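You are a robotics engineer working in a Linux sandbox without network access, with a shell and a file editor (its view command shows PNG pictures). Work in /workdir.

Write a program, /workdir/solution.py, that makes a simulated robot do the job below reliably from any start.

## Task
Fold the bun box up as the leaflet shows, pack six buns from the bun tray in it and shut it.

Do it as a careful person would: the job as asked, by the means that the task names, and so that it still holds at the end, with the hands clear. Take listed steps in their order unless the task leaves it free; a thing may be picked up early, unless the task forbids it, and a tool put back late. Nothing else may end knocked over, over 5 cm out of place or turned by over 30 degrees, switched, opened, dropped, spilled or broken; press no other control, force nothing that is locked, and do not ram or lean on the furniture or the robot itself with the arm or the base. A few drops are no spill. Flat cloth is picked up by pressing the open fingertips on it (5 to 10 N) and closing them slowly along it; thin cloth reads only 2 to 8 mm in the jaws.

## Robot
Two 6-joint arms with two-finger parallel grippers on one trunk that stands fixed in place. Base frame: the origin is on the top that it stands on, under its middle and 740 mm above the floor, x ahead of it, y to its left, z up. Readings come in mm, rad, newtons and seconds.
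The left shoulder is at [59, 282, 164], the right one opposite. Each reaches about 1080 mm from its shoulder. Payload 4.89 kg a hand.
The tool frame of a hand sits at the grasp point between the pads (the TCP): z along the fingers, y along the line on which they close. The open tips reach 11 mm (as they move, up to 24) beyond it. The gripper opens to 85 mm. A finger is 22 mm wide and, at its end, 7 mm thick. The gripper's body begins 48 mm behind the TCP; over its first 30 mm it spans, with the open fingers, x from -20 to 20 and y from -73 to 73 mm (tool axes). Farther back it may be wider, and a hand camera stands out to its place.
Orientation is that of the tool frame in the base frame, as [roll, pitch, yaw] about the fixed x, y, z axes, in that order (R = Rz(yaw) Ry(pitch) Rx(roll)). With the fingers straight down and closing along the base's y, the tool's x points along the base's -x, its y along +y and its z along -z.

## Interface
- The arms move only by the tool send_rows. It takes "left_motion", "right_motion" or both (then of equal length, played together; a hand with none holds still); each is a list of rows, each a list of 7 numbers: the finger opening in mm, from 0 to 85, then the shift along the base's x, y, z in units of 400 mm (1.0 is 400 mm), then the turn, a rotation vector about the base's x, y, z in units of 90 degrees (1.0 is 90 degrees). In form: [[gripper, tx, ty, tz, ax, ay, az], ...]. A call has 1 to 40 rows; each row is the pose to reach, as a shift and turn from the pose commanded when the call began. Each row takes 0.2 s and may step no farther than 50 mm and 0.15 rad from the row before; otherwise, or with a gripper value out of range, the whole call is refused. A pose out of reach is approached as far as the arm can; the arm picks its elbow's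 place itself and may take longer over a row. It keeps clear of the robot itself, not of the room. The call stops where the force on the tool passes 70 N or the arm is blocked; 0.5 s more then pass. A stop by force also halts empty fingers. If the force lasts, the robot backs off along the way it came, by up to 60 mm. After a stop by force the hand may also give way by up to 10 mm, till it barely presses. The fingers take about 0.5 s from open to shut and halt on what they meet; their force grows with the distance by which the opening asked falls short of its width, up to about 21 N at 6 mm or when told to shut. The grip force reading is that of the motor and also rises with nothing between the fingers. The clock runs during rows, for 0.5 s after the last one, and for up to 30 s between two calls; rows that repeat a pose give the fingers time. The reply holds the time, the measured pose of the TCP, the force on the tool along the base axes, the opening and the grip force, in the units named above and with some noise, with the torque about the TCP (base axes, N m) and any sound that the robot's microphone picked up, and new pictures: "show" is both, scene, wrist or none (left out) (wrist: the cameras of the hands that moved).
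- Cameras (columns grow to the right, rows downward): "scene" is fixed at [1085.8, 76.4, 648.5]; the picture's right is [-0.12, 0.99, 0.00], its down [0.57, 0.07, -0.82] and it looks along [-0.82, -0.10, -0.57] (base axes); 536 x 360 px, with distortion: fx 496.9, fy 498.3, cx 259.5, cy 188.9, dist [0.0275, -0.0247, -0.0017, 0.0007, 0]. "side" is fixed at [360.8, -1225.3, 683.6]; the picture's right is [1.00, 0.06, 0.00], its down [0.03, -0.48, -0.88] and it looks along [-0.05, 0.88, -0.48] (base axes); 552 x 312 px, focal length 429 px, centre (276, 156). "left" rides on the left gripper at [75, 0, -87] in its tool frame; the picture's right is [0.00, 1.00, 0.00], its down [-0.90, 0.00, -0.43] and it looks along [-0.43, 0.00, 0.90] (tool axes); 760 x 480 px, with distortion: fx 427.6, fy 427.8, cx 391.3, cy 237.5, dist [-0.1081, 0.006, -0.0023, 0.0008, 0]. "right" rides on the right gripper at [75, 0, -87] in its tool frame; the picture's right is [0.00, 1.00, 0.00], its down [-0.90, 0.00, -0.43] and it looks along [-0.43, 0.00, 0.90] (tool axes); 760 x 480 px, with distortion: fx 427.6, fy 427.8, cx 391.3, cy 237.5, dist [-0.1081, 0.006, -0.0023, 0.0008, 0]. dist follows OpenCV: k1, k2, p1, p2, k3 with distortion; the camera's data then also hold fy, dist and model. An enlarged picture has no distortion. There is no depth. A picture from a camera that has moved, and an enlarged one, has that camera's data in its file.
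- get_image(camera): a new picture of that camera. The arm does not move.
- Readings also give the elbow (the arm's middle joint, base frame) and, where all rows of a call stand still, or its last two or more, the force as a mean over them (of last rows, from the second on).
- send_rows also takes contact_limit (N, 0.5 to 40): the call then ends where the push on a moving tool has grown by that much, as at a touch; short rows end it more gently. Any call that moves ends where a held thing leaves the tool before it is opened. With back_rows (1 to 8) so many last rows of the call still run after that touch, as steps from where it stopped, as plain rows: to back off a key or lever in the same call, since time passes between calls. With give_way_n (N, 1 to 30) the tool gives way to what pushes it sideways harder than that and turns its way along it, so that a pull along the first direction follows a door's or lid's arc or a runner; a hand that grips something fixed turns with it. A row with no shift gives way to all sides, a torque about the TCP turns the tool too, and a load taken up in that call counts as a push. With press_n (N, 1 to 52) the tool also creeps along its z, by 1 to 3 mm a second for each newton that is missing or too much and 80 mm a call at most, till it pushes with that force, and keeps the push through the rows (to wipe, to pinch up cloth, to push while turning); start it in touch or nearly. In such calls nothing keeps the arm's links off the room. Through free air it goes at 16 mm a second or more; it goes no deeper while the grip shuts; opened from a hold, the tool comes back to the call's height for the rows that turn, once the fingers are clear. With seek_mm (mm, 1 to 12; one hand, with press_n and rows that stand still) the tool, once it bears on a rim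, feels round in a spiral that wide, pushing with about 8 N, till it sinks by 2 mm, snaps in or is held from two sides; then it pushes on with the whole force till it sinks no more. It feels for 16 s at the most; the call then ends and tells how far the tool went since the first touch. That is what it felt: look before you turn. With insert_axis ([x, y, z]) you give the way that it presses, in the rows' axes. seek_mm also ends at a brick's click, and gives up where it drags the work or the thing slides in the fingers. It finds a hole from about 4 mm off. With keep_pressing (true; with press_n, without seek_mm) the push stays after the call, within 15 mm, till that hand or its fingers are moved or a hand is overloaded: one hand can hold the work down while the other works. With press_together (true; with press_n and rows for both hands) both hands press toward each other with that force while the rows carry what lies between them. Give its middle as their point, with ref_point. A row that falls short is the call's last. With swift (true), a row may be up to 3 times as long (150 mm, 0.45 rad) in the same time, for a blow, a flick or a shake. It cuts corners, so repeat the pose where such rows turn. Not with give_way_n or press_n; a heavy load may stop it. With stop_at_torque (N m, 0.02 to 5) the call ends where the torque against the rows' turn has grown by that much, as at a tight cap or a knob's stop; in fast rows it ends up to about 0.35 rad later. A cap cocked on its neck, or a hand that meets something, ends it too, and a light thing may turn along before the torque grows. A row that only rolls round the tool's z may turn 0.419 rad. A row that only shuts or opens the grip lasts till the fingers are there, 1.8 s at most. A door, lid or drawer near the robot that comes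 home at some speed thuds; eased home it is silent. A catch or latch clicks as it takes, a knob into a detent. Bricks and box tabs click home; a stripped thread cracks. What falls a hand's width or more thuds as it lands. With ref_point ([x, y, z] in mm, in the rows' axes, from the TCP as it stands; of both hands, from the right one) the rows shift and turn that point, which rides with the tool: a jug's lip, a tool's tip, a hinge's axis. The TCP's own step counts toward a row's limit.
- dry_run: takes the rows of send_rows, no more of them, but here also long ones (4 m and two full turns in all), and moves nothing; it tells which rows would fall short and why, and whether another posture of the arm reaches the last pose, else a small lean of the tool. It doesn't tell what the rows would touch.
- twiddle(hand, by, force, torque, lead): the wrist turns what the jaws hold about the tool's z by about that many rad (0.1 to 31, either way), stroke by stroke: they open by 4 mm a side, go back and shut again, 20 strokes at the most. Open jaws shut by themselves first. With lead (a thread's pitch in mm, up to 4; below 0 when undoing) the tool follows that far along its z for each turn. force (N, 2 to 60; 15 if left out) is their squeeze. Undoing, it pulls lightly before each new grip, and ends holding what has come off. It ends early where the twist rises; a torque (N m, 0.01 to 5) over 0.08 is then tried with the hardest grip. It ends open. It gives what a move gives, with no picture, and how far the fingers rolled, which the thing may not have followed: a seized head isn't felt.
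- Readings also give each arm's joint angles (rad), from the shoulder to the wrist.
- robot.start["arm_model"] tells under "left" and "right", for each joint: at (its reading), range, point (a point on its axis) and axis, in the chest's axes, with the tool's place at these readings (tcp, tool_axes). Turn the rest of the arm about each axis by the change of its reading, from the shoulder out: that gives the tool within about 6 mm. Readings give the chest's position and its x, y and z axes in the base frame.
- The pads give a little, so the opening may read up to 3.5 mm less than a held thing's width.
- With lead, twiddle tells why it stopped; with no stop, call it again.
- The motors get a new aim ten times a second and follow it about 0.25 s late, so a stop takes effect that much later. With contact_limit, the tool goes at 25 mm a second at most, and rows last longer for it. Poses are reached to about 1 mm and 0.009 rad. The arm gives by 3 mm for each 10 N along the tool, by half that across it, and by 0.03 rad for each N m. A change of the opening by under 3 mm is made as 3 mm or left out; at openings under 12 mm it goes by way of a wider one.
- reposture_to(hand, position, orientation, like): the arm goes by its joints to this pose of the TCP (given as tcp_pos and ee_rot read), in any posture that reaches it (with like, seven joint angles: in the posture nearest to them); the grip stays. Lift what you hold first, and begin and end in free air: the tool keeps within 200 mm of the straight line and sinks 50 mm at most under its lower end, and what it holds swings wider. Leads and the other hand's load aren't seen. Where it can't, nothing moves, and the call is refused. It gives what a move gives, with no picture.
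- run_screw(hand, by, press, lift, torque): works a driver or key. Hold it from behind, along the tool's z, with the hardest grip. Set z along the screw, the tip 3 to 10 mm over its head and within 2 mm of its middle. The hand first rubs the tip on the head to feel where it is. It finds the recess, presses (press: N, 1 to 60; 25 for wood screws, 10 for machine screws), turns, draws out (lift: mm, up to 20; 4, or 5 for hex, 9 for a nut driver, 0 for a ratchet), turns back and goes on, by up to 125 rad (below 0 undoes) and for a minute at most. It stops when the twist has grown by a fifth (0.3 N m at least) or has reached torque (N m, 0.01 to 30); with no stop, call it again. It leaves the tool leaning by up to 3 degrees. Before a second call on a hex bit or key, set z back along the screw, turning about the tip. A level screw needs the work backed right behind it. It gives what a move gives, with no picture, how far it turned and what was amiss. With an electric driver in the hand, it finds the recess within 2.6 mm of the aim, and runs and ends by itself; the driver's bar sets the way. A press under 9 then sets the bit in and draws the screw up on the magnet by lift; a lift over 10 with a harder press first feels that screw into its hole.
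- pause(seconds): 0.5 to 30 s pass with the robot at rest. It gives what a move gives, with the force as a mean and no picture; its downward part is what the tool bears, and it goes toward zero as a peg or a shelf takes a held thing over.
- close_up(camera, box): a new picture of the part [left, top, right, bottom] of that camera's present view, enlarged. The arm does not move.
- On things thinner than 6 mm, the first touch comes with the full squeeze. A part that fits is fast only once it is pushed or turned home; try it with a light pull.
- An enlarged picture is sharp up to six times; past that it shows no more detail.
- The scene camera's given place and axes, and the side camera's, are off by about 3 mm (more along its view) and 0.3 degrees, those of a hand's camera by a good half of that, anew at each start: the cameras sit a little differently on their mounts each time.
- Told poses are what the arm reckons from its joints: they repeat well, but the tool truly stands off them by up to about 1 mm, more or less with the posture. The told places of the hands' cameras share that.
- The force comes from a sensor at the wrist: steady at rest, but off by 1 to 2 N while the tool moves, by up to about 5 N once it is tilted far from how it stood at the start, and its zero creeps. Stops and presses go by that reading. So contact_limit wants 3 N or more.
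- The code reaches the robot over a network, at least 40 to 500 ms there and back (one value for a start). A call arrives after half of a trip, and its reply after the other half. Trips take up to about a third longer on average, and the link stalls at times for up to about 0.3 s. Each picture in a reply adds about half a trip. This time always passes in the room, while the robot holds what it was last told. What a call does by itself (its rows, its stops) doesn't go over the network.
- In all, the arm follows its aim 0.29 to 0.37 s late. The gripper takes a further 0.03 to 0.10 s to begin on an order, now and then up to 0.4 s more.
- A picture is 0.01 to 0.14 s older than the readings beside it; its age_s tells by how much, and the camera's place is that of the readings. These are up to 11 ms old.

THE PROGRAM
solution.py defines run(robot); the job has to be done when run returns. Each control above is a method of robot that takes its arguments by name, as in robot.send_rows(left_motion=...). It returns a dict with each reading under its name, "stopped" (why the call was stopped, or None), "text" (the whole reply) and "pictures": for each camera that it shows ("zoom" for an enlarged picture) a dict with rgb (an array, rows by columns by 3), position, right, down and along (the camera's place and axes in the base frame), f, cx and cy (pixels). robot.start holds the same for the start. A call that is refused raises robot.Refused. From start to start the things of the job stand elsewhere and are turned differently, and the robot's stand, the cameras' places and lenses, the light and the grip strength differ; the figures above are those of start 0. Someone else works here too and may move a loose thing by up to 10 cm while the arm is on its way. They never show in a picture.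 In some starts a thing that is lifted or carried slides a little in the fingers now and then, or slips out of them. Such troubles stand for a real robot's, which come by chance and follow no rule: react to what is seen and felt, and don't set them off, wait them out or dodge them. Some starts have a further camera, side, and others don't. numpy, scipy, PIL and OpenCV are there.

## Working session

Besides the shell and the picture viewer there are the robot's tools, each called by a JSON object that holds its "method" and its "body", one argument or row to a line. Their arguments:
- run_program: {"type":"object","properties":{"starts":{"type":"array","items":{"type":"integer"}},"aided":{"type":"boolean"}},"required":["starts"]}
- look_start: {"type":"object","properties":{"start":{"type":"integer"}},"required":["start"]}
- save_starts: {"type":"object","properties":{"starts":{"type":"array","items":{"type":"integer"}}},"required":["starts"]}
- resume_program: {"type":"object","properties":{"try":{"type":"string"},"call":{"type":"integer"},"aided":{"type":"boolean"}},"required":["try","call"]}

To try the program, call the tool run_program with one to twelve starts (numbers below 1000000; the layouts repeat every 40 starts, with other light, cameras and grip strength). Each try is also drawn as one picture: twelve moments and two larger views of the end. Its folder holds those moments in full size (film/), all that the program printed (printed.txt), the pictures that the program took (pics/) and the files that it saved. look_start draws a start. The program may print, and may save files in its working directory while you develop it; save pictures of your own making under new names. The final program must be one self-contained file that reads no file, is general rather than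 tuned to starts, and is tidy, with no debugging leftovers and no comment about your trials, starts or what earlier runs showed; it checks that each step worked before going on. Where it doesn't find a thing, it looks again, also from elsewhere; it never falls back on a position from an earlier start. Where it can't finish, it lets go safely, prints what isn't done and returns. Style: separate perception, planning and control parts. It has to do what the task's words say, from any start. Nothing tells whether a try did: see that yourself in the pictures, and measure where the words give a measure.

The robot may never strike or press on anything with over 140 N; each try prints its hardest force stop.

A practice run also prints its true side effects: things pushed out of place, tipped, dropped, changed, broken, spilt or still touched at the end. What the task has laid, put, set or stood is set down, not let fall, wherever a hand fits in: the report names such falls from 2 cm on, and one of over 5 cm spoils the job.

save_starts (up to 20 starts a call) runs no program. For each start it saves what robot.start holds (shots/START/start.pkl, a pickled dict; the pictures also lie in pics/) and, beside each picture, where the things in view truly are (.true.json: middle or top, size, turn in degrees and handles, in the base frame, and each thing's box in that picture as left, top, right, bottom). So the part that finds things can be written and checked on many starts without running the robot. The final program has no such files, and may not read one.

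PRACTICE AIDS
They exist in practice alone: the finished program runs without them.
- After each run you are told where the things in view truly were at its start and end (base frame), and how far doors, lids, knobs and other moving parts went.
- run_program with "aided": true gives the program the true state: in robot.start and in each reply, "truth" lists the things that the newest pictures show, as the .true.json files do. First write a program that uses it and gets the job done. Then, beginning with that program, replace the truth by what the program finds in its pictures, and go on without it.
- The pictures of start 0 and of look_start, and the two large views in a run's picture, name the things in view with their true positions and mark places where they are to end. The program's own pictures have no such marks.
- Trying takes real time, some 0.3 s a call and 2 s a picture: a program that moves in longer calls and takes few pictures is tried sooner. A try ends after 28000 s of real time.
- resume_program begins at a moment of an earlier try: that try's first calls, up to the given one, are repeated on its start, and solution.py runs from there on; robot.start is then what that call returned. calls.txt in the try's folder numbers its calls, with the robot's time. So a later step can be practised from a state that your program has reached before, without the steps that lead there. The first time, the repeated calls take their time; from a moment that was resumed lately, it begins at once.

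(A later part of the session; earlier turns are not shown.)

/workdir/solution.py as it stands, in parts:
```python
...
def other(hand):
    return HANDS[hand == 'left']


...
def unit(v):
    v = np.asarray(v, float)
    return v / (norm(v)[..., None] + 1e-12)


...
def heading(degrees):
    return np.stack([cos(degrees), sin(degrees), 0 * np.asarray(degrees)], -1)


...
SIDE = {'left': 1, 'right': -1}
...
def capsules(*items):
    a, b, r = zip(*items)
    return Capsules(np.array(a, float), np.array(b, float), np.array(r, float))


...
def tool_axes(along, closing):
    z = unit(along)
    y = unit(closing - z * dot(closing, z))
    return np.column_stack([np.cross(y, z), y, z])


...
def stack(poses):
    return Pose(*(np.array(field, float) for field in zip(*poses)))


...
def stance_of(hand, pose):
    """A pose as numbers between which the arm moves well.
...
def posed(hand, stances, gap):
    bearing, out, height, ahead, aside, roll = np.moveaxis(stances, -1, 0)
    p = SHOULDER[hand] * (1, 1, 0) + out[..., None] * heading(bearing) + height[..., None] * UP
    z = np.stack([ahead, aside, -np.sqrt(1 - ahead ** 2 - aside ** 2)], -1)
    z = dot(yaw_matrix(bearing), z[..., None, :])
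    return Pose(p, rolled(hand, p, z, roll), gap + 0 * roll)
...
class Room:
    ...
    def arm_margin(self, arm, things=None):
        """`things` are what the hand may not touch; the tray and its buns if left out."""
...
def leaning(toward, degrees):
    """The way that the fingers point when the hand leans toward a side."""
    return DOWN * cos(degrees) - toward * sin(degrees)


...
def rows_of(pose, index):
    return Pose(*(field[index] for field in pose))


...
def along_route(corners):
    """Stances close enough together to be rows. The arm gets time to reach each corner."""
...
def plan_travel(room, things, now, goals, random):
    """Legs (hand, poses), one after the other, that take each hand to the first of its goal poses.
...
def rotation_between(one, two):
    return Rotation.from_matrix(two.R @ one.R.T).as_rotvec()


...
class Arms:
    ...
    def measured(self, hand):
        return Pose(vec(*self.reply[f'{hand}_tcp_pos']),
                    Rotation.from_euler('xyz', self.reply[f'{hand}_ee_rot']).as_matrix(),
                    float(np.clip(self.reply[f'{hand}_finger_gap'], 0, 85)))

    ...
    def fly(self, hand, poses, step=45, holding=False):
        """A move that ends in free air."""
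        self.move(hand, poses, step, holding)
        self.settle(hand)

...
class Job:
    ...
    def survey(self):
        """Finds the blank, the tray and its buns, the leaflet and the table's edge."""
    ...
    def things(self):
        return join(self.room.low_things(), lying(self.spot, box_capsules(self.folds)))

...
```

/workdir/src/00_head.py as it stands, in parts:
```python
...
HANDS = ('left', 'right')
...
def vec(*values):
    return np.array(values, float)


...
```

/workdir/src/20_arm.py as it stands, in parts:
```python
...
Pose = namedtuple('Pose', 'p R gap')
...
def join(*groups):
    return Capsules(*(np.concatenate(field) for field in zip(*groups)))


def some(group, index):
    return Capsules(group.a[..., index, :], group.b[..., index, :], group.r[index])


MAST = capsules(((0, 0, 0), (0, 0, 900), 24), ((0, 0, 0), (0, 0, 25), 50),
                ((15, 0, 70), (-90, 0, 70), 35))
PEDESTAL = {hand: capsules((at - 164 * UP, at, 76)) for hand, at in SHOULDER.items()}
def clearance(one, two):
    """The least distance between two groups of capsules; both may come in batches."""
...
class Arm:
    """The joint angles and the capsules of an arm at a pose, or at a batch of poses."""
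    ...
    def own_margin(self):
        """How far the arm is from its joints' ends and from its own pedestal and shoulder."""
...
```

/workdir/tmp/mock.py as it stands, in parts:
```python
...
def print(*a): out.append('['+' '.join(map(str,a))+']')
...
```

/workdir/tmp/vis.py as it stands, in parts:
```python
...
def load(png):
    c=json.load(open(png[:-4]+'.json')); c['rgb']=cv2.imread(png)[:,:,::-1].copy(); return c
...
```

```bash
cd /workdir && grep -h -i "reach" runs/045_start8/log.txt | grep -v Trying | head -2 | cut -c1-420; grep -h -i "reach" runs/045_start22/log.txt | grep -v Trying | head -5| cut -c1-420; grep -h -E "fit|rather" runs/045_start2/log.txt | head -24 | cut -c1-130;  grep -h -E "fit|rather" runs/045_start8/log.txt | head -12 | cut -c1-130
```

```text
[135|341|524]    fold/turn_ear l 30 [-100.4  111.9   33.3] F [0.3, -0.9, 0.2] O [-1.6, -4.8, 26.2] g 0.0 22.1  left hand out of reach, approached as far as the arm can: row 13 (row 13: the arm would meet the other arm; short by 6.0 mm and 0.14 rad)
[150|368|566]    fold/turn_ear l 30 [-101.9  111.3   33.5] F [0.2, -1.1, -0.1] O [-1.8, -4.0, 23.8] g 0.0 22.4  left hand out of reach, approached as far as the arm can: row 13 (row 13: the arm would meet the other arm; short by 6.0 mm and 0.14 rad)
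[91|230|361]    lower/lower r 8 [140.7  74.4 171.6] F [0.1, -0.1, 0.5] O [-6.3, 1.5, 25.3] g 0.0 21.1  right hand out of reach, approached as far as the arm can: row 2 (row 2: the arm would meet the other arm; short by 23.0 mm and 0.0 rad)
[121|305|472]    hold/press l 5 [  0.1 -49.9  32.3] F [0.7, 1.0, 0.7] O [0.6, -0.4, 0.1] g 0.0 19.8  left hand out of reach, approached as far as the arm can: row 1 (row 1: the arm would meet the robot's body; short by 0.0 mm and 0.0 rad)
[134|325|503]    lower/lower r 8 [140.6  74.3 174.5] F [0.3, 0.1, -0.7] O [-5.7, 1.6, 24.9] g 0.0 20.5  right hand out of reach, approached as far as the arm can: row 2 (row 2: the arm would meet the other arm; short by 26.0 mm and 0.0 rad)
[147|344|528]    lower/lower r 8 [140.5  74.4 174.5] F [-0.3, -0.1, -0.5] O [-5.5, 1.4, 25.0] g 0.0 20.4  right hand out of reach, approached as far as the arm can: row 2 (row 2: the arm would meet the other arm; short by 25.0 mm and 0.0 rad)
[160|364|557]    lower/lower r 8 [140.3  74.8 174.8] F [-0.5, -0.4, -0.3] O [-5.8, 1.6, 25.3] g 0.0 20.5  right hand out of reach, approached as far as the arm can: row 2 (row 2: the arm would meet the other arm; short by 26.0 mm and 0.0 rad)
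[11|10|29] look4 fit [ 398.  -159.9   87.2] share 0.94 sd 1.5 ERR [ 0.  -0.9  0.2] tilt 0 0.4s {}
[16|35|74] look5 fit [ 400.2 -157.9   87.2] share 0.85 sd 1.9 ERR [2.2 1.1 0.2] tilt 0 0.1s {}
[30|72|139] look6 fit [ 402.3 -157.6   87. ] share 0.55 sd 2.1 ERR [4.3 1.4 0. ] tilt 0 0.3s {}
[30|72|140] look6 fit [ 402.3 -157.6   87. ] share 0.55 sd 2.1 ERR [4.3 1.4 0. ] tilt 0 0.1s {}
[30|72|140] rather -0.80
[34|77|146] look7 fit [ 400.5 -158.4   87.2] share 0.85 sd 1.8 ERR [2.5 0.6 0.2] tilt 0 0.1s {}
[39|87|161] look8 fit [ 399.6 -159.6   87.3] share 0.89 sd 1.8 ERR [ 1.6 -0.6  0.3] tilt 0 0.1s {}
[53|124|221] look9 fit [ 401.2 -160.    87.3] share 0.60 sd 1.9 ERR [2.2 0.  0.3] tilt 0 0.1s {}
[53|124|222] look9 fit [ 401.2 -160.    87.3] share 0.60 sd 1.9 ERR [2.2 0.  0.3] tilt 0 0.1s {}
[53|124|222] rather -0.80
[57|129|228] look10 fit [ 400.2 -160.3   87.2] share 0.87 sd 1.8 ERR [ 1.2 -0.3  0.2] tilt 0 0.1s {}
[62|136|238] look11 fit [ 401.7 -158.4   87.1] share 0.81 sd 1.9 ERR [2.7 1.6 0.1] tilt 0 0.1s {}
[76|174|295] look12 fit [ 402.6 -160.2   87. ] share 0.54 sd 2.6 ERR [ 3.6 -0.2 -0. ] tilt 0 0.2s {'l side': 93.8, 'l fe': -37.9, 
[76|174|296] look12 fit [ 402.7 -160.1   87. ] share 0.55 sd 2.7 ERR [ 3.7 -0.1  0. ] tilt 0 0.2s {'l side': 93.8, 'l fe': -37.9, 
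[76|174|296] rather 0.80
[81|182|308] look13 fit [ 400.1 -160.4   87. ] share 0.77 sd 1.8 ERR [ 1.1 -0.4  0. ] tilt 0 0.1s {'l side': 93.8, 'l fe': -37.9, 
[95|220|362] look14 fit [ 401.2 -160.5   87. ] share 0.46 sd 1.8 ERR [ 1.2 -0.5  0. ] tilt 0 0.2s {'l side': 93.8, 'l be': -37.9, 
[95|220|363] look14 fit [ 401.2 -160.5   87. ] share 0.46 sd 1.8 ERR [ 1.2 -0.5  0. ] tilt 0 0.2s {'l side': 93.8, 'l be': -37.9, 
[95|220|363] rather -0.68
[99|224|370] look15 fit [ 402.5 -160.7   87.1] share 0.80 sd 1.8 ERR [ 2.5 -0.7  0.1] tilt 0 0.3s {'l side': 93.8, 'l be': -37.9, 
[104|231|379] look16 fit [ 401.9 -160.4   87.1] share 0.78 sd 1.8 ERR [ 1.9 -0.4  0.1] tilt 0 0.2s {'l side': 93.8, 'l be': -37.9,
[118|268|444] look17 fit [ 403.  -160.3   87.1] share 0.49 sd 1.9 ERR [ 3.  -0.3  0.1] tilt 0 0.2s {'l side': 93.7, 'l be': -37.9,
[118|268|445] look17 fit [ 403.  -160.3   87.1] share 0.50 sd 1.9 ERR [ 3.  -0.3  0.1] tilt 0 0.4s {'l side': 93.7, 'l be': -37.9,
[118|268|445] rather -0.80
[11|9|27] look4 fit [ 377.6 -180.1  110.3] share 0.94 sd 1.6 ERR [ 1.6 -1.1  0.3] tilt 0 0.5s {}
[18|42|79] look5 fit [ 377.7 -178.4  110.5] share 0.92 sd 1.8 ERR [1.7 0.6 0.5] tilt 0 0.1s {}
[32|78|138] look6 fit [ 378.6 -178.3  110.6] share 0.75 sd 1.9 ERR [ 1.6  0.7 -0.4] tilt 0 0.2s {'l side': 93.8, 'l fe': -38.1, 'l
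[32|78|138] rather 0.84
[38|93|158] look7 fit [ 375.5 -179.8  110.5] share 0.84 sd 1.9 ERR [-1.5 -0.8 -0.5] tilt 0 0.2s {'l side': 93.8, 'l fe': -38.1, 'l
[52|129|212] look8 fit [ 381.3 -178.   110.8] share 0.40 sd 2.5 ERR [ 3.3  2.  -0.2] tilt 0 0.1s {'l side': 93.7, 'l fe': -38.0, '
[52|129|212] look8 fit [ 381.3 -178.   110.8] share 0.40 sd 2.5 ERR [ 3.3  2.  -0.2] tilt 0 0.1s {'l side': 93.7, 'l fe': -38.0, '
[56|132|218] look9 fit [ 377.1 -179.7  110.8] share 0.77 sd 1.9 ERR [-0.9  0.3 -0.2] tilt 0 0.1s {'l side': 93.7, 'l fe': -38.0, '
[62|143|232] look10 fit [ 379.6 -179.2  110.8] share 0.76 sd 1.8 ERR [ 1.6  0.8 -0.2] tilt 0 0.1s {'l side': 93.7, 'l fe': -38.0, 
[76|179|281] look11 fit [ 381.7 -178.8  111.1] share 0.79 sd 1.8 ERR [3.7 1.2 0.1] tilt 0 0.1s {'l side': 93.7, 'r side': 93.3, 'l
[76|179|281] rather 0.93
[82|192|300] look12 fit [ 377.4 -179.8  111.1] share 0.54 sd 2.9 ERR [-0.6  0.2  0.1] tilt 0 0.2s {'r be': -36.4, 'r side': 93.3, 
```

```bash
cd /workdir && grep -h -E "feel_|swing|hold/press|rather" runs/045_start2/log.txt | head -42 | cut -c1-150; echo; grep -h -E "feel_|swing|hold/press|rather" runs/045_start8/log.txt | head -20 | cut -c1-150; grep -n -A28 "def lift_flap\|def fold_flat\|def arc" dev/ops.py | head -70
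```

```text
[18|41|81]    hold/press l 5 [35.2  0.1 26. ] F [-6.8, 4.6, 24.4] O [-0.5, -0.4, -0.2] g 0.0 32.7  
[20|46|90]    swing/feel_edge r 3 [-168.6   -0.2   24.1] F [0.7, 0.5, 0.6] O [-6.4, 4.2, 24.5] g 0.0 34.4 stopped in row 3 (right hand): TOUCH 
[21|47|92]    feel_edge/feel_in r 1 [-168.6   -0.2   24.2] F [0.6, 0.5, 0.3] O [-6.3, 3.9, 24.6] g 0.0 34.1  
[22|48|95]    feel_edge/feel_in r 8 [-165.2   -0.3   24.2] F [0.3, -0.2, -0.8] O [-6.7, 3.7, 24.9] g 0.0 34.5 stopped in row 4 (right hand): TOUCH 
[23|55|106]    fold/swing r 28 [-71.1   0.2  42.7] F [0.2, -0.9, -0.2] O [-5.9, 3.5, 24.5] g 0.0 34.7  
[25|68|127]    fold/swing r 8 [-105.8   -0.1   84.6] F [-0.2, -0.1, 0.2] O [-5.5, 3.1, 24.4] g 0.0 34.6  
[30|72|140] rather -0.80
[41|93|167]    hold/press l 5 [58.1 -3.4 27.9] F [-6.5, 3.9, 25.0] O [-0.1, -0.2, -0.1] g 0.0 33.2  
[43|98|174]    swing/feel_edge r 3 [-168.5   -0.1   24.1] F [0.7, -0.3, 0.3] O [-6.4, 4.0, 24.8] g 0.0 34.3 stopped in row 3 (right hand): TOUCH 
[44|99|176]    feel_edge/feel_in r 1 [-168.6   -0.1   24.2] F [0.7, -0.5, 0.3] O [-6.2, 3.3, 24.7] g 0.0 34.5  
[45|100|179]    feel_edge/feel_in r 8 [-164.    -0.3   24. ] F [0.1, -0.4, -0.3] O [-5.9, 3.4, 24.7] g 0.0 34.8 stopped in row 5 (right hand): TOUCH 
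[46|107|191]    fold/swing r 28 [-69.6   0.2  43.1] F [0.9, -0.8, 0.6] O [-5.5, 2.8, 24.4] g 0.0 35.2  
[48|120|211]    fold/swing r 8 [-104.6    1.2   84.9] F [0.5, 0.0, -0.1] O [-4.5, 2.5, 24.6] g 0.0 34.4  
[53|124|222] rather -0.80
[64|143|243]    hold/press l 5 [ 34.5 -30.6  27.8] F [-6.7, 3.8, 24.7] O [-0.4, -0.3, 0.4] g 0.0 33.0  
[66|147|250]    swing/feel_edge r 3 [-168.4    0.    24.1] F [0.0, -0.1, 0.2] O [-6.5, 3.5, 24.4] g 0.0 34.3 stopped in row 3 (right hand): TOUCH 
[67|148|252]    feel_edge/feel_in r 1 [-168.4   -0.1   24.5] F [0.3, -0.6, 0.6] O [-6.2, 3.3, 24.1] g 0.0 34.3  
[68|150|255]    feel_edge/feel_in r 8 [-162.4    0.2   24.2] F [0.8, -0.8, 0.2] O [-6.1, 3.3, 24.3] g 0.0 32.8 stopped in row 6 (right hand): TOUCH 
[69|157|266]    fold/swing r 28 [-67.7  -0.2  50. ] F [-5.0, -0.9, 19.5] O [-4.1, 1.7, 23.8] g 0.0 33.0  
[71|170|286]    fold/swing r 8 [-102.7    0.    84.6] F [-0.2, -0.7, -1.0] O [-3.9, 1.2, 23.3] g 0.0 34.8  
[76|174|296] rather 0.80
[83|188|313]    hold/press r 5 [-59.5   0.1  28.2] F [-5.8, -0.3, 24.6] O [0.3, -0.9, -0.4] g 0.0 32.7  
[85|193|320]    swing/feel_edge l 3 [168.2  -0.8  23.9] F [-0.1, -0.1, 0.8] O [-5.4, 0.1, 24.6] g 0.0 32.3 stopped in row 3 (left hand): TOUCH 
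[86|194|322]    feel_edge/feel_in l 1 [168.9   0.5  23.9] F [0.0, -0.5, -0.3] O [-5.4, -0.4, 24.2] g 0.0 31.6  
[87|196|325]    feel_edge/feel_in l 8 [163.5   0.6  23.9] F [0.0, -0.2, -0.7] O [-5.4, 0.0, 24.1] g 0.0 32.1 stopped in row 5 (left hand): TOUCH 
[88|202|336]    fold/swing l 28 [69.3  0.1 41.8] F [-0.2, -0.5, 0.6] O [-4.7, -0.3, 24.5] g 0.0 31.9  
[90|216|352]    fold/swing l 8 [104.6   0.1  84.7] F [0.0, -0.5, -1.0] O [-4.0, -0.6, 23.8] g 0.0 31.4  
[95|220|363] rather -0.68
[106|237|386]    hold/press r 5 [-54.9   4.5  26.3] F [-5.1, -2.2, 23.5] O [-0.2, -1.2, -0.3] g 0.0 33.3  
[108|241|393]    swing/feel_edge l 3 [168.3  -0.1  23.9] F [-0.2, -0.8, -0.2] O [-4.5, -1.8, 23.2] g 0.0 31.6 stopped in row 3 (left hand): TOUCH 
[109|242|395]    feel_edge/feel_in l 1 [168.4  -0.1  24.1] F [-0.2, -0.4, -0.1] O [-4.3, -1.3, 23.2] g 0.0 31.5  
[110|244|398]    feel_edge/feel_in l 8 [164.   -0.3  23.9] F [-0.2, -0.3, -0.4] O [-4.3, -1.9, 23.1] g 0.0 31.5 stopped in row 5 (left hand): TOUCH 
[111|251|412]    fold/swing l 28 [69.6  0.5 42.1] F [0.0, -0.5, -0.1] O [-3.9, -1.6, 22.9] g 0.0 31.9  
[113|264|434]    fold/swing l 8 [104.4   0.3  84.8] F [-0.6, -0.6, -0.8] O [-1.0, -1.3, 25.1] g 0.0 31.5  
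[118|268|445] rather -0.80
[129|286|470]    hold/press r 5 [-33.8 -26.9  28. ] F [-5.9, -1.2, 25.4] O [-0.6, -0.5, -0.2] g 0.0 33.3  
[131|290|478]    swing/feel_edge l 3 [168.1  -0.6  23.9] F [-0.2, -0.4, 0.3] O [-5.3, -1.0, 25.2] g 0.0 31.6 stopped in row 3 (left hand): TOUCH 
[132|292|480]    feel_edge/feel_in l 1 [168.7   0.   23.9] F [-0.5, 0.6, 1.7] O [-4.9, -0.8, 25.0] g 0.0 32.3  
[133|294|483]    feel_edge/feel_in l 8 [161.6   0.5  23.9] F [-0.2, 0.7, 0.4] O [-5.1, -0.9, 25.1] g 0.0 32.8 stopped in row 6 (left hand): TOUCH 
[134|300|495]    fold/swing l 28 [69.8 -0.2 48.3] F [-3.7, 12.2, 14.1] O [-3.0, -3.3, 24.6] g 0.0 32.5  
[136|314|512]    fold/swing l 8 [102.   -0.2  84.3] F [-0.1, -0.3, -0.6] O [-2.8, -3.5, 24.8] g 0.0 31.3  
[141|318|521] rather 0.90

[20|47|86]    hold/press l 5 [35.3 29.6 25.8] F [-4.7, 6.2, 25.5] O [-0.2, -0.8, 0.0] g 0.0 22.6  
[22|51|93]    swing/feel_edge r 3 [-168.1   -0.3   24. ] F [-0.1, -0.5, 0.2] O [-4.5, 5.8, 25.2] g 0.0 22.9 stopped in row 3 (right hand): TOUCH 
[23|52|94]    feel_edge/feel_in r 1 [-168.5    0.5   24.4] F [-1.3, -0.3, 0.0] O [-4.5, 5.7, 25.3] g 0.0 22.3  
[24|54|97]    feel_edge/feel_in r 8 [-161.     0.4   24.3] F [-0.6, -1.1, 0.2] O [-4.3, 5.4, 25.2] g 0.0 19.0 stopped in row 6 (right hand): TOUCH 
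[25|61|109]    fold/swing r 28 [-68.5  -1.3  49.9] F [-1.5, -3.8, 18.8] O [-3.9, 5.4, 25.0] g 0.0 19.1  
[27|74|127]    fold/swing r 8 [-100.8   -0.5   84.6] F [0.0, -0.5, 0.4] O [-3.5, 5.1, 24.9] g 0.0 22.5  
[32|78|138] rather 0.84
[40|98|162]    hold/press r 5 [-33.4 -33.7  26.1] F [-6.9, -0.9, 24.1] O [-0.1, -0.7, 0.2] g 0.0 18.6  
[42|102|168]    swing/feel_edge l 3 [168.   -0.2  23.6] F [-0.1, 0.2, 0.3] O [-6.8, -0.7, 24.1] g 0.0 22.3 stopped in row 3 (left hand): TOUCH 
[43|103|169]    feel_edge/feel_in l 1 [169.    0.3  23.9] F [0.2, -0.1, 0.7] O [-6.5, -0.7, 24.2] g 0.0 22.3  
[44|105|173]    feel_edge/feel_in l 8 [160.8   0.1  24. ] F [-0.3, 0.3, -0.3] O [-5.4, -1.7, 23.6] g 0.0 22.2 stopped in row 7 (left hand): TOUCH 
[45|112|183]    fold/swing l 28 [67.1 -0.3 41.9] F [-0.1, 0.3, 0.2] O [-5.1, -3.1, 24.5] g 0.0 22.7  
[47|125|203]    fold/swing l 8 [101.4  -0.1  84.7] F [-0.3, 0.1, -0.7] O [-4.5, -2.4, 24.2] g 0.0 22.3  
[64|148|236]    hold/press r 5 [-33.4  -4.2  26. ] F [-8.9, -1.5, 25.3] O [-0.3, -0.5, -0.4] g 0.0 19.2  
[66|153|242]    swing/feel_edge l 3 [168.2  -0.3  23.6] F [-0.2, -0.4, 0.2] O [-8.1, -1.4, 25.0] g 0.0 22.2 stopped in row 3 (left hand): TOUCH 
[67|154|243]    feel_edge/feel_in l 1 [169.2   0.1  23.9] F [-0.1, -0.2, -0.2] O [-7.9, -1.3, 24.8] g 0.0 22.8  
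[68|156|246]    feel_edge/feel_in l 8 [161.1   0.1  23.7] F [-0.6, 0.6, 0.3] O [-8.0, -1.4, 25.0] g 0.0 19.0 stopped in row 6 (left hand): TOUCH 
[69|162|256]    fold/swing l 28 [69.  -0.4 48.3] F [-5.0, 9.6, 15.3] O [-5.6, -2.8, 23.8] g 0.0 19.3  
[71|175|273]    fold/swing l 8 [101.4   0.1  84.5] F [-0.7, -0.2, -0.6] O [-4.7, -3.0, 23.5] g 0.0 22.1  
[76|179|281] rather 0.93
```

```bash
cd /workdir && cat dev/ops.py | cut -c1-220; cat dev/ops2.py | cut -c1-220 | head -70
```

```text
sd,cd=lambda a:np.sin(np.radians(a)),lambda a:np.cos(np.radians(a))
TIP=24.
def frame(b,cam='scene'):
    r=look(b,cam); t=truth(r,'bun box'); return Frame(t['centre'],t['yaw'])
def nearest(b,h,R):
    R2=R@rotv([0,0,1],180); c=tool(DOWN,[0,1,0])
    return R if np.trace(R@c.T)>=np.trace(R2@c.T) else R2
def tip(p,R,g=0): return (p-R[:,2]*TIP,R,g)
def travel(b,h,p,R,g=0,z=125):
    q=b.cmd[h][0]
    t=tip(p,R,g)[0]
    q1=np.r_[q[:2],max(q[2],z)]
    b.mv(h,(q1,),*swing(h,q1,b.cmd[h][1],np.r_[t[:2],max(t[2],z)],R,g),(t+UP*8,),(t,),free=1,tag='travel')
def hold(b,h,p,R,n=25):
    travel(b,h,p+UP*6,R)
    b.mv(h,*[(None,)]*4,press_n=n,keep_pressing=True,tag='hold')
def lift(b,h,z=125,d=(0,0,0)):
    q=b.cmd[h][0]
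    b.mv(h,(q+UP*8,),(np.r_[q[:2],max(z,q[2])],),(np.r_[q[:2],max(z,q[2])]+d,),free=1,tag='lift')
def find_edge(b,h,edge,out,R,half):
    """returns the leading lower corner of the finger at touch with the edge"""
    o=R[:,2]*TIP-out*half
    travel(b,h,edge+out*(half+7)+UP*4,R)
    b.mv(h,(edge+out*7-UP*2.5-o,),contact_limit=3,step=3,tag='table')
    p=b.pose(h)[0]
    b.mv(h,(p-out*16,),contact_limit=4,step=2,tag='edge')
    c=b.pose(h)[0]+o; c[2]=p[2]+o[2]
    print('   edge found',(c-edge)@out,c[2])
    return c,o
def side(b,F,sg,h,peak=146,narrow=True,dwell=10):
    out=F.x*sg
    R=nearest(b,h,tool(DOWN,F.y if narrow else F.x)); half=11 if narrow else 7
    c,o=find_edge(b,h,F.P(sg*150,0,0),out,R,half)
    H=c-out*50.5+UP*1.3
    pre=2.5
    def pt(a,r): return H+r*(out*cd(a)+UP*sd(a))+1.3*(out*sd(a)-UP*cd(a))-o
    way=[(pt(0,50.5-pre),),(None,)]+[(pt(a,50.5-pre-min(a,90)/90*1.0),) for a in np.r_[4,8,np.linspace(14,peak,23)]]
    b.mv(h,*way,(None,),step=6,tag='arc',show='scene');angles(b.last)
    if dwell: b.r.pause(seconds=dwell)
    b.mv(h,(pt(peak,47)+UP*30,),step=6);lift(b,h)
def ear(b,F,sx,sy,h,peak=155,dwell=10,stops=(),a0=-35):
    H=F.P(sx*99,sy*71,0); u=F.y*sy; v=-F.x*sx
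    def pt(a,r=38,z=9):
        d=u*cd(a)+v*sd(a); n=u*sd(a)-v*cd(a)
        z_=unit(DOWN-n*0.1); am=np.clip(a,-20,90); x=(u*sd(am)-v*cd(am))*sgn; R=tool(z_,np.cross(z_,x))
        return tip(H+d*r+n*(1.5+11*abs(n@R[:,0])+7*abs(n@R[:,1]))+UP*z,R)
    for sgn in(-1,1):
        if ok6(h,[pt(a) for a in range(a0,160,20)]): break
    p,R,_=pt(a0)
    travel(b,h,p+R[:,2]*TIP,R)
    for a1 in list(stops)+[peak]:
        b.mv(h,*[pt(a) for a in np.linspace(a0,a1,int((a1-a0)/7.5)+2)[1:]],(None,),(None,),step=9,tag=f'ear {a1}',show='scene');angles(b.last); a0=a1
    if dwell: b.r.pause(seconds=dwell)
    b.mv(h,*[pt(a) for a in np.linspace(peak,70,7)],(pt(70)[0]+UP*60,),step=15,show='scene');angles(b.last,f'rel {peak} {dwell}')

def reach(g): return 24+57.15*(np.sqrt(1-(g/114.3-.0924)**2)-.9957)
def front(b,F,h):
    pass
def front(b,F,h):
    out=-F.y
    for R in(tool(DOWN,F.y),tool(DOWN,-F.y)):
        if ok6(h,[(F.P(0,y,50),R) for y in(-200,-100,0)]) and R[:,0]@F.x*(1 if h=='left' else -1)>0: break
    c,o=find_edge(b,h,F.P(0,-182,0),out,R,7)
    y0=F.loc(c)[1]+182; print('y0',y0)
    def at(y,z,g=0,off=7):   # lower corner of the box-side finger
        return (F.P(0,y0+y-off-g/2,z+reach(g)),R,g)
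    pre=2.5
    def A(a,r): return (-74-r*cd(a)-1.3*sd(a),1.3+r*sd(a)-1.3*cd(a))
    b.mv(h,at(*A(0,108-pre)),(None,),*[at(*A(a,108-pre-a/90*2)) for a in np.r_[2,4,np.linspace(7,45,10)]],(None,),step=9,tag='A45',show='scene');angles(b.last)
    b.mv(h,*[at(*A(a,108-pre-a/90*2)) for a in np.linspace(50,90,9)],(None,),step=12,tag='A90',show='scene');angles(b.last)
    def B(a,r): return (-74+r*sd(a)-1.5*cd(a),52.5+r*cd(a)+1.5*sd(a))
    b.mv(h,*[at(*B(a,52-a/90*4)) for a in np.linspace(8,45,6)],(None,),step=12,tag='B45',show='scene');angles(b.last)
    b.mv(h,*[at(*B(a,52-a/90*4)) for a in np.linspace(52,80,5)],(None,),step=12,tag='B80',show='scene');angles(b.last)
    y,z=B(80,48.4)
    b.mv(h,*[at(y,z,g) for g in(12,22,32,42,46,46)],tag='open',show='scene');angles(b.last)
    for z,g in((50,46),(42,42),(34,36),(28,28),(24,20),(22,14),(20,0)):
        gg=max(g,10)
        b.mv(h,(F.P(0,y0-76+gg/2,z+reach(gg)),R,g),(None,),step=4,tag=f'down {z} {g}',show='scene');angles(b.last)
        if b.force(h)[2]>30: break
    b.mv(h,(None,None,35),(None,),show='scene');angles(b.last)
    lift(b,h); look(b)

def holder(b,F,h,x,y,away,n=25):
    z=unit(DOWN-unit(away)*0.15); p=F.P(x,y,0)
    Rs=[tool(z,F.y),tool(z,-F.y)]; Rs.sort(key=lambda R:-R[:,0]@away)
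    hold(b,h,p,[R for R in Rs if abs(j6(h,p,R))<165][0],n)
def pick6(h,p,Rs,pref):
    Rs=sorted(Rs,key=lambda R:-R[:,0]@pref)
    return [R for R in Rs if abs(j6(h,p,R))<160][0]
def fold(b,h,H0,out,rad,peak,cam,dwell=10,narrow=True):
    along=np.cross(UP,out); y=along if narrow else out
    R=pick6(h,H0,[tool(DOWN,y),tool(DOWN,-y)],cam); half=11 if narrow else 7
    c,o=find_edge(b,h,H0+out*rad,out,R,half)
    H=c-out*rad+UP*1.3
    pre=2.5
    def pt(a,r): return H+r*(out*cd(a)+UP*sd(a))+1.3*(out*sd(a)-UP*cd(a))-o
    way=[(pt(0,rad-pre),),(None,)]+[(pt(a,rad-pre-min(a,90)/90*1.0),) for a in np.r_[4,8,np.linspace(14,peak,23)]]
    b.mv(h,*way,(None,),step=6,tag='arc',show='scene');angles(b.last)
    if dwell: b.r.pause(seconds=dwell)
    b.mv(h,*[(pt(a,rad-3),) for a in np.linspace(peak,100,6)],(pt(100,rad+10),),step=12);lift(b,h)
def drag(b,F,h,at,F2,n=12,g=60):
    R=pick6(h,F.P(*at,0),[tool(DOWN,F.x),tool(DOWN,-F.x)],F.y)
    travel(b,h,F.P(*at,7-24+reach(g)),R,g)
    b.mv(h,*[(None,)]*4,press_n=n,tag='press')
    p,R=b.cmd[h]; T=F2.R@F.R.T
    b.mv(h,(F2.o+T@(p-F.o),T@R),step=12,turn=.07,press_n=n,tag='drag')
    lift(b,h)
def carry(b,F,h,F2,at=(0,-70.5),axis='y'):
    a=F.y if axis=='y' else F.x
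    R=pick6(h,F.P(*at,0),[tool(DOWN,a),tool(DOWN,-a)],-F.x)
    travel(b,h,F.P(*at,28),R,36)
    b.mv(h,(None,None,0),(None,),tag='grip')
    p,R=b.cmd[h]; T=F2.R@F.R.T
    b.mv(h,(F2.o+T@(p-F.o),T@R),step=15,turn=.07,tag='carry')
    b.mv(h,(None,None,36));lift(b,h)
def back(b,F,h,x):
    R=pick6(h,F.P(x,263,0),[tool(DOWN,F.y),tool(DOWN,-F.y)],F.x*np.sign(x))
    R=pick6(h,F.P(x,263,0),[tool(DOWN,F.x),tool(DOWN,-F.x)],F.y) if 0 else R
    c,o=find_edge(b,h,F.P(x,264.5,0),F.y,R,7)
    H=F.P(x,74,1.3); rad=(c-H)@F.y; print('rad',rad)
    def pt(a,r): return H+r*(F.y*cd(a)+UP*sd(a))+1.3*(F.y*sd(a)-UP*cd(a))-o
    b.mv(h,(pt(0,rad-1.5),),(None,),*[(pt(a,rad-1.5-a/60),) for a in np.r_[1,2,np.linspace(4,45,12)]],(None,),step=15,tag='b45',show='scene');angles(b.last)
    b.mv(h,*[(pt(a,rad-1.5-a/60),) for a in np.linspace(49,100,13)],(None,),step=15,tag='b100',show='scene');angles(b.last)
    b.r.pause(seconds=10)
    b.mv(h,*[(pt(a,rad-3),) for a in np.linspace(96,45,12)],(pt(45,rad+15),),step=20,tag='rel',show='scene');angles(b.last)
def both(b,tag=''):
    T={}
    for cam in('scene','side'):
        r=b.r.get_image(camera=cam)
        for t in r.get('truth',[]): T[t['name']]=t
    x=T.get('bun box')
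    print('   T',tag,x and (x['centre'],x['yaw'],x['tilt']),{k[8:]:t['now'] for k,t in T.items() if 'now' in t and ('lid' in k or 'back' in k)})
def lidpose(F,x,be,ph,r,lean,R0,gap=0):
    th=be+ph; R=rotv(F.x,-lean)@R0
    n=F.V(0,sd(th),-cd(th))
    P=F.P(x,74+50.5*cd(be)+r*cd(th),1.5+50.5*sd(be)+r*sd(th))
    return tip(P+n*(1.5+gap+11*abs(n@R[:,0])+7*abs(n@R[:,1])),R)
def holder2(b,F,h,x,y,away,tilt,n=25):
    away=unit(away); z=unit(DOWN-away*np.tan(tilt)); p=F.P(x,y,0)
    R=tool(z,np.cross(z,away))
    hold(b,h,p,R,n)
def raise_back(b,F,h,x=-10):
    R=pick6(h,F.P(x,263,0),[tool(DOWN,F.x),tool(DOWN,-F.x)],F.y)
    o=R[:,2]*TIP-F.y*11
    travel(b,h,F.P(x,300+11,4),R)
    b.mv(h,(F.P(x,272,1.5)-o,),(F.P(x,271,.4)-o,),step=6,tag='bend')
    b.mv(h,(F.P(x,255,.4)-o,),contact_limit=4,step=2,tag='edge')
    c=b.pose(h)[0]+o
    H=F.P(x,74,1.3); rad=(c-H)@F.y; print('rad',rad)
    def pt(a,r):
        t=np.interp(a,[0,10,45],[0,0,20]); Rt=rotv(F.x,-t)@R
        o=Rt[:,2]*TIP-(rotv(F.x,-t)@F.y)*11
        return (H+r*(F.y*cd(a)+UP*sd(a))+1.3*(F.y*sd(a)-UP*cd(a))-o,Rt)
    b.mv(h,pt(0,rad-2),(None,),*[pt(a,rad-2-a/30) for a in np.r_[1,2,np.linspace(4,106,27)]],(None,),step=15,tag='b106');both(b)
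    b.r.pause(seconds=10)
    b.mv(h,*[pt(a,rad-5) for a in np.linspace(102,50,14)],pt(50,rad+15),step=20,tag='rel');both(b)
    lift(b,h,z=260)
def pack(b,F,h,pairs):
    for p,(x,y) in pairs:
        p=np.r_[p,0.]
        d=F.V(1,1,0) if x*y<=0 else F.V(1,-1,0)
        R=pick6(h,p,[tool(DOWN,d),tool(DOWN,-d)],np.array([-1.,0,0]))
        q=np.r_[p[:2],12+reach(52)]
        via=F.P(130,-40,130)
        b.mv(h,(via,),*swing(h,via,b.cmd[h][1],q+UP*100,R,70),(q,),(None,None,46),(None,),(None,),tag='above')
        t=F.P(x,y,12+reach(52)+.5)
        b.mv(h,(q+UP*90,),(via,),(np.r_[t[:2],q[2]+80],),(t+UP*10,),step=30,tag='over');b.mv(h,(t,),step=5,tag='set')
        b.mv(h,(None,None,57),(None,),(t+UP*100,),tag='open')
```

```bash
cd /workdir && sed -n '128,135p' runs/045_start22/calls.txt | cut -c1-400; ls runs/045_start22 | tr '\n' ' ' | cut -c1-600
```

```text
128 317.7 s send_rows
129 317.9 s get_image
130 318.4 s get_image
131 318.9 s get_image
132 321.3 s send_rows
133 323.2 s send_rows
134 324.6 s send_rows
135 326.5 s send_rows
calls.txt film film.png log.txt look001.pkl look002.pkl look003.pkl look004.pkl look005.pkl look006.pkl look007.pkl look008.pkl look009.pkl look010.pkl look011.pkl look012.pkl look013.pkl look014.pkl look015.pkl look016.pkl look017.pkl look018.pkl look019.pkl look020.pkl look021.pkl look022.pkl look023.pkl look024.pkl look025.pkl look026.pkl look027.pkl look028.pkl look029.pkl look030.pkl look031.pkl look032.pkl look033.pkl look034.pkl look035.pkl look036.pkl look037.pkl look038.pkl look039.pkl pics printed.txt solution.py 
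```

```bash
cd /workdir && cat > tmp/c1.py <<'E'
from P import *
N='sh ua el fa w1 w2 body palm cam k1 k2 f1 f2'.split()
def table(A,B,top=5):
    d=[(float(clearance(some(A,[i]),some(B,[j]))),N[i],N[j]) for i in range(len(A.r)) for j in range(len(B.r))]
    return ' '.join(f'{a}-{b}:{x:.0f}' for x,a,b in sorted(d)[:top])
def look(run,call):
    for f in sorted(glob.glob(f'/workdir/runs/{run}/look*.pkl')):
        D=pickle.load(open(f,'rb'))
        if D['call']==call: return D
if __name__=='__main__':
  D=look('045_start22',131);L,R=[Pose(*D['poses'][h]) for h in HANDS]
  L=L._replace(p=vec(*L.p[:2],26.5))
  print(L.p,R.p,L.R[:,2],R.R[:,2])
  for z in(175,147,100,33): print(z,table(Arm('left',L).body,Arm('right',R._replace(p=vec(*R.p[:2],z))).body))
  D=look('045_start22',119);print(D and D['call'])
  D=look('045_start22',118) or look('045_start22',119);L=Pose(*D['poses']['left']);L=L._replace(p=vec(*L.p[:2],32))
  A=Arm('left',L);print(L.p,A.own_margin(),A.bend,A.lean,A.swing,A.roll);print(table(A.body,PEDESTAL['left']),'|',table(A.body,MAST),'|',table(A.body,PEDESTAL['right']))
E
cd tmp && python3 c1.py; cd ..; sed -n '/^\[11[5-9]\|^\[12[01]/p' runs/045_start22/log.txt | cut -c1-120; cat tmp/fitcol.py | head -50
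```

```text
[357.  186.4  26.5] [179.8 243.2 175.2] [-0.3 -0.2 -0.9] [-0.1 -0.1 -1. ]
175 ua-w2:18 ua-body:22 ua-k1:26 ua-palm:38 sh-k1:46
147 ua-w2:22 ua-body:26 ua-k1:30 sh-k1:31 ua-palm:42
100 sh-k1:20 ua-w2:28 ua-body:32 ua-k1:36 sh-palm:36
33 ua-w2:37 sh-k1:40 sh-body:41 ua-body:41 sh-palm:47
119
[355.2 183.9  32. ] 81.96086369826028 132.6797121005799 7.164301484439758 -7.670617942858569 125.98647818525353
sh-sh:-104 ua-sh:10 fa-sh:194 w1-sh:205 w2-sh:223 | sh-sh:184 sh-el:187 sh-ua:191 el-sh:203 ua-sh:210 | sh-sh:550 k1-sh:567 cam-sh:570 ua-sh:575 f1-sh:579
[115|297|460]    hover_over/travel l 15 [ -0.4 -50.1 124.9] F [0.5, 0.8, 0.2] O [-0.3, 0.0, -0.4] g 0.0 20.1  
[116|300|464]    hover_over/travel r 11 [140.2  74.7 175.3] F [0.4, -0.5, 0.5] O [0.4, 1.0, 0.2] g 0.0 20.4  
[119|300|468] look17 fit [314.8 160.9 121.2] share 0.69 sd 2.6 ERR [1.8 1.9 0.2] tilt 0 0.2s {'l fe': 89.0, 'r fe': 85.7
[120|304|471]    lower/lower l 6 [  0.2 -49.8  34.4] F [0.2, 1.0, 1.0] O [0.5, -0.2, -0.3] g 0.0 20.1  
[121|305|472]    hold/press l 5 [  0.1 -49.9  32.3] F [0.7, 1.0, 0.7] O [0.6, -0.4, 0.1] g 0.0 19.8  left hand out of re
[121|305|472] Trying again: the left hand out of reach.
exec(open('dev/lib.py').read().replace("open('log.txt','w')","__import__('sys').stdout")); exec(open('dev/kin.py').read())
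import pickle,re,collections
names='base shoulder upper elbow fore w1 w2 w3 grip finger cam'.split()
def caps(h,p,R):
    q=ik(h,p,R); m=np.array([1,1 if h=='left' else -1,1.]); psi=-q[0]
    e=np.array([np.cos(psi),np.sin(psi),0])*m; n=np.array([-np.sin(psi),np.cos(psi),0])*m
    B=BASE[h]; E=B+425*(e*np.sin(q[1])+UP*np.cos(q[1])); W1=E+392.2*(e*np.sin(q[1]+q[2])+UP*np.cos(q[1]+q[2]))
    z=R[:,2]; W=p-242*z
    return np.array([[B-UP*150,B],[B,B-138*n],[B-138*n,E-138*n],[E-138*n,E-7*n],[E-7*n,W1-7*n],[W1-7*n,W1-133*n],[W1-133*n,W],[W,W+100*z],[W+100*z,p-70*z],[p-50*z,p+10*z],[p-87*z+R[:,0]*75]*2])
def dist(A,B):
    t=np.linspace(0,1,25)[None,:,None]
    a=A[:,:1]+(A[:,1:]-A[:,:1])*t; b=B[:,:1]+(B[:,1:]-B[:,:1])*t
    return np.linalg.norm(a[:,None,:,None]-b[None,:,None],axis=-1).min((2,3))
D=pickle.load(open('runs/025_start6/pair.pkl','rb'))
rad=np.array([62,60,55,58,42,42,42,42,42,22,30.])
ok=[];bad=[];why=collections.Counter()
for ways,t in D:
    ms=re.findall(r'\(row (\d+): (.*?); short by ([\d.]+)',t)
    k=min([int(m[0]) for m in ms],default=41)
    w=[m[1] for m in ms if int(m[0])==k]; why[(k<=2,tuple(set(w)))]+=1
    f=lambda i:dist(caps('left',*ways['left'][i]),caps('right',*ways['right'][i]))
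    if k>2: ok.append(f(k-2))
    if 2<k<41 and 'other arm' in w[0]: bad.append(f(k-1))
print(why)
ok=np.array(ok);bad=np.array(bad)
for X,n in((ok,'ok'),(bad,'bad')):
    G=X-rad[:,None]-rad[None]; g=G.reshape(len(G),-1); r=collections.defaultdict(list)
    for row in g:
        i=row.argmin(); r['-'.join(sorted([names[i//11],names[i%11]]))].append(round(row.min()))
    print(n); [print('  ',k,len(v),np.percentile(v,[0,25,50,75,100])) for k,v in r.items()]
```

```bash
cd /workdir && cat > dev/e30.py <<'E'
import pickle,time
def run(robot):
    job=Job(robot);job.survey();A=job.arms;room=job.room;rnd=np.random.default_rng(int(abs(A.aim['left'].p.sum()*10)));data=[];t0=time.time()
    none=capsules(((0,0,-99),(0,0,-99),1))
    def rand_R():
        return tool_axes(leaning(heading(rnd.uniform(0,360)),rnd.choice([0,6,12,24,36])),heading(rnd.uniform(0,360)))
    while time.time()-t0<420:
        s=HANDS[rnd.integers(2)];d=other(s)
        pose=Pose(vec(rnd.uniform(50,480),rnd.uniform(-330,330),rnd.uniform(75,130)),rand_R(),0)
        if room.arm_margin(Arm(s,pose),job.things())<15: continue
        park=posed(d,vec(SIDE[d]*10,450,300,0,0,0),0)
        try:
            for h,ps in plan_travel(room,job.things(),A.aim,{s:stack([pose]),d:stack([park])},rnd): A.fly(h,ps)
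        except Trouble as e: print(e);continue
        S=Arm(s,A.measured(s)).body;now=A.aim[d];n=0;st=stance_of(d,now)
        obs=join(S,S,S,MAST,*PEDESTAL.values())
        for _ in range(3000):
            i=rnd.integers(len(obs.r));c=obs.a[i]+(obs.b[i]-obs.a[i])*rnd.random()
            p=vec(*(c[:2]+rnd.uniform(-260,260,2)),rnd.choice([26,35,60,125,175,250]));R=rand_R();g=rnd.choice([0,0,0,85])
            way=unit((c-p)*vec(1,1,0)+rnd.normal(0,50,3)*vec(1,1,.3))
            P=Pose(p+np.arange(24)[:,None]*4*way,np.broadcast_to(R,(24,3,3)),g+np.zeros(24));B=Arm(d,P)
            m=np.minimum.reduce([clearance(B.body,S),B.own_margin()+16,clearance(some(B.body,slice(2,None)),join(MAST,PEDESTAL[s]))])
            if m[0]<42 or m[-1]>-12 or abs(B.roll).max()>160 or P.p[:,2].min()<15: continue
            one=stance_of(d,rows_of(P,0));ok=None
            for corners in ([st,one],[st,np.r_[one[:2],300,one[3:]],one],[st,np.r_[one[0],st[1:5],one[5]],one]):
                Q=posed(d,along_route(corners),g);C=Arm(d,Q)
                if np.minimum.reduce([clearance(C.body,S),C.own_margin()+16,clearance(some(C.body,slice(2,None)),join(MAST,PEDESTAL[s]))]).min()>35: ok=Q;break
            if ok is None: continue
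            idx=np.int_(np.linspace(0,len(ok.gap)-1,15))[1:]
            rows=[rows_of(ok,k) for k in idx]+[rows_of(P,k) for k in range(24)]
            M=[[float(x) for x in (r.gap,*(r.p-now.p)/400,*rotation_between(now,r)*2/np.pi)] for r in rows]
            try: t=robot.dry_run(**{d+'_motion':M})['text']
            except robot.Refused as e: t='REF '+str(e)
            data.append(dict(s=s,static=tuple(A.measured(s)),joints=A.reply[s+'_joint angles'],P=tuple(P),text=t));n+=1
            if n>=25: break
        pickle.dump(data,open('cal.pkl','wb'))
    print(len(data))
E
./mk src/*.py dev/e30.py; tail -3 solution.py | cut -c1-80
```

```text
            if n>=25: break
        pickle.dump(data,open('cal.pkl','wb'))
    print(len(data))
```

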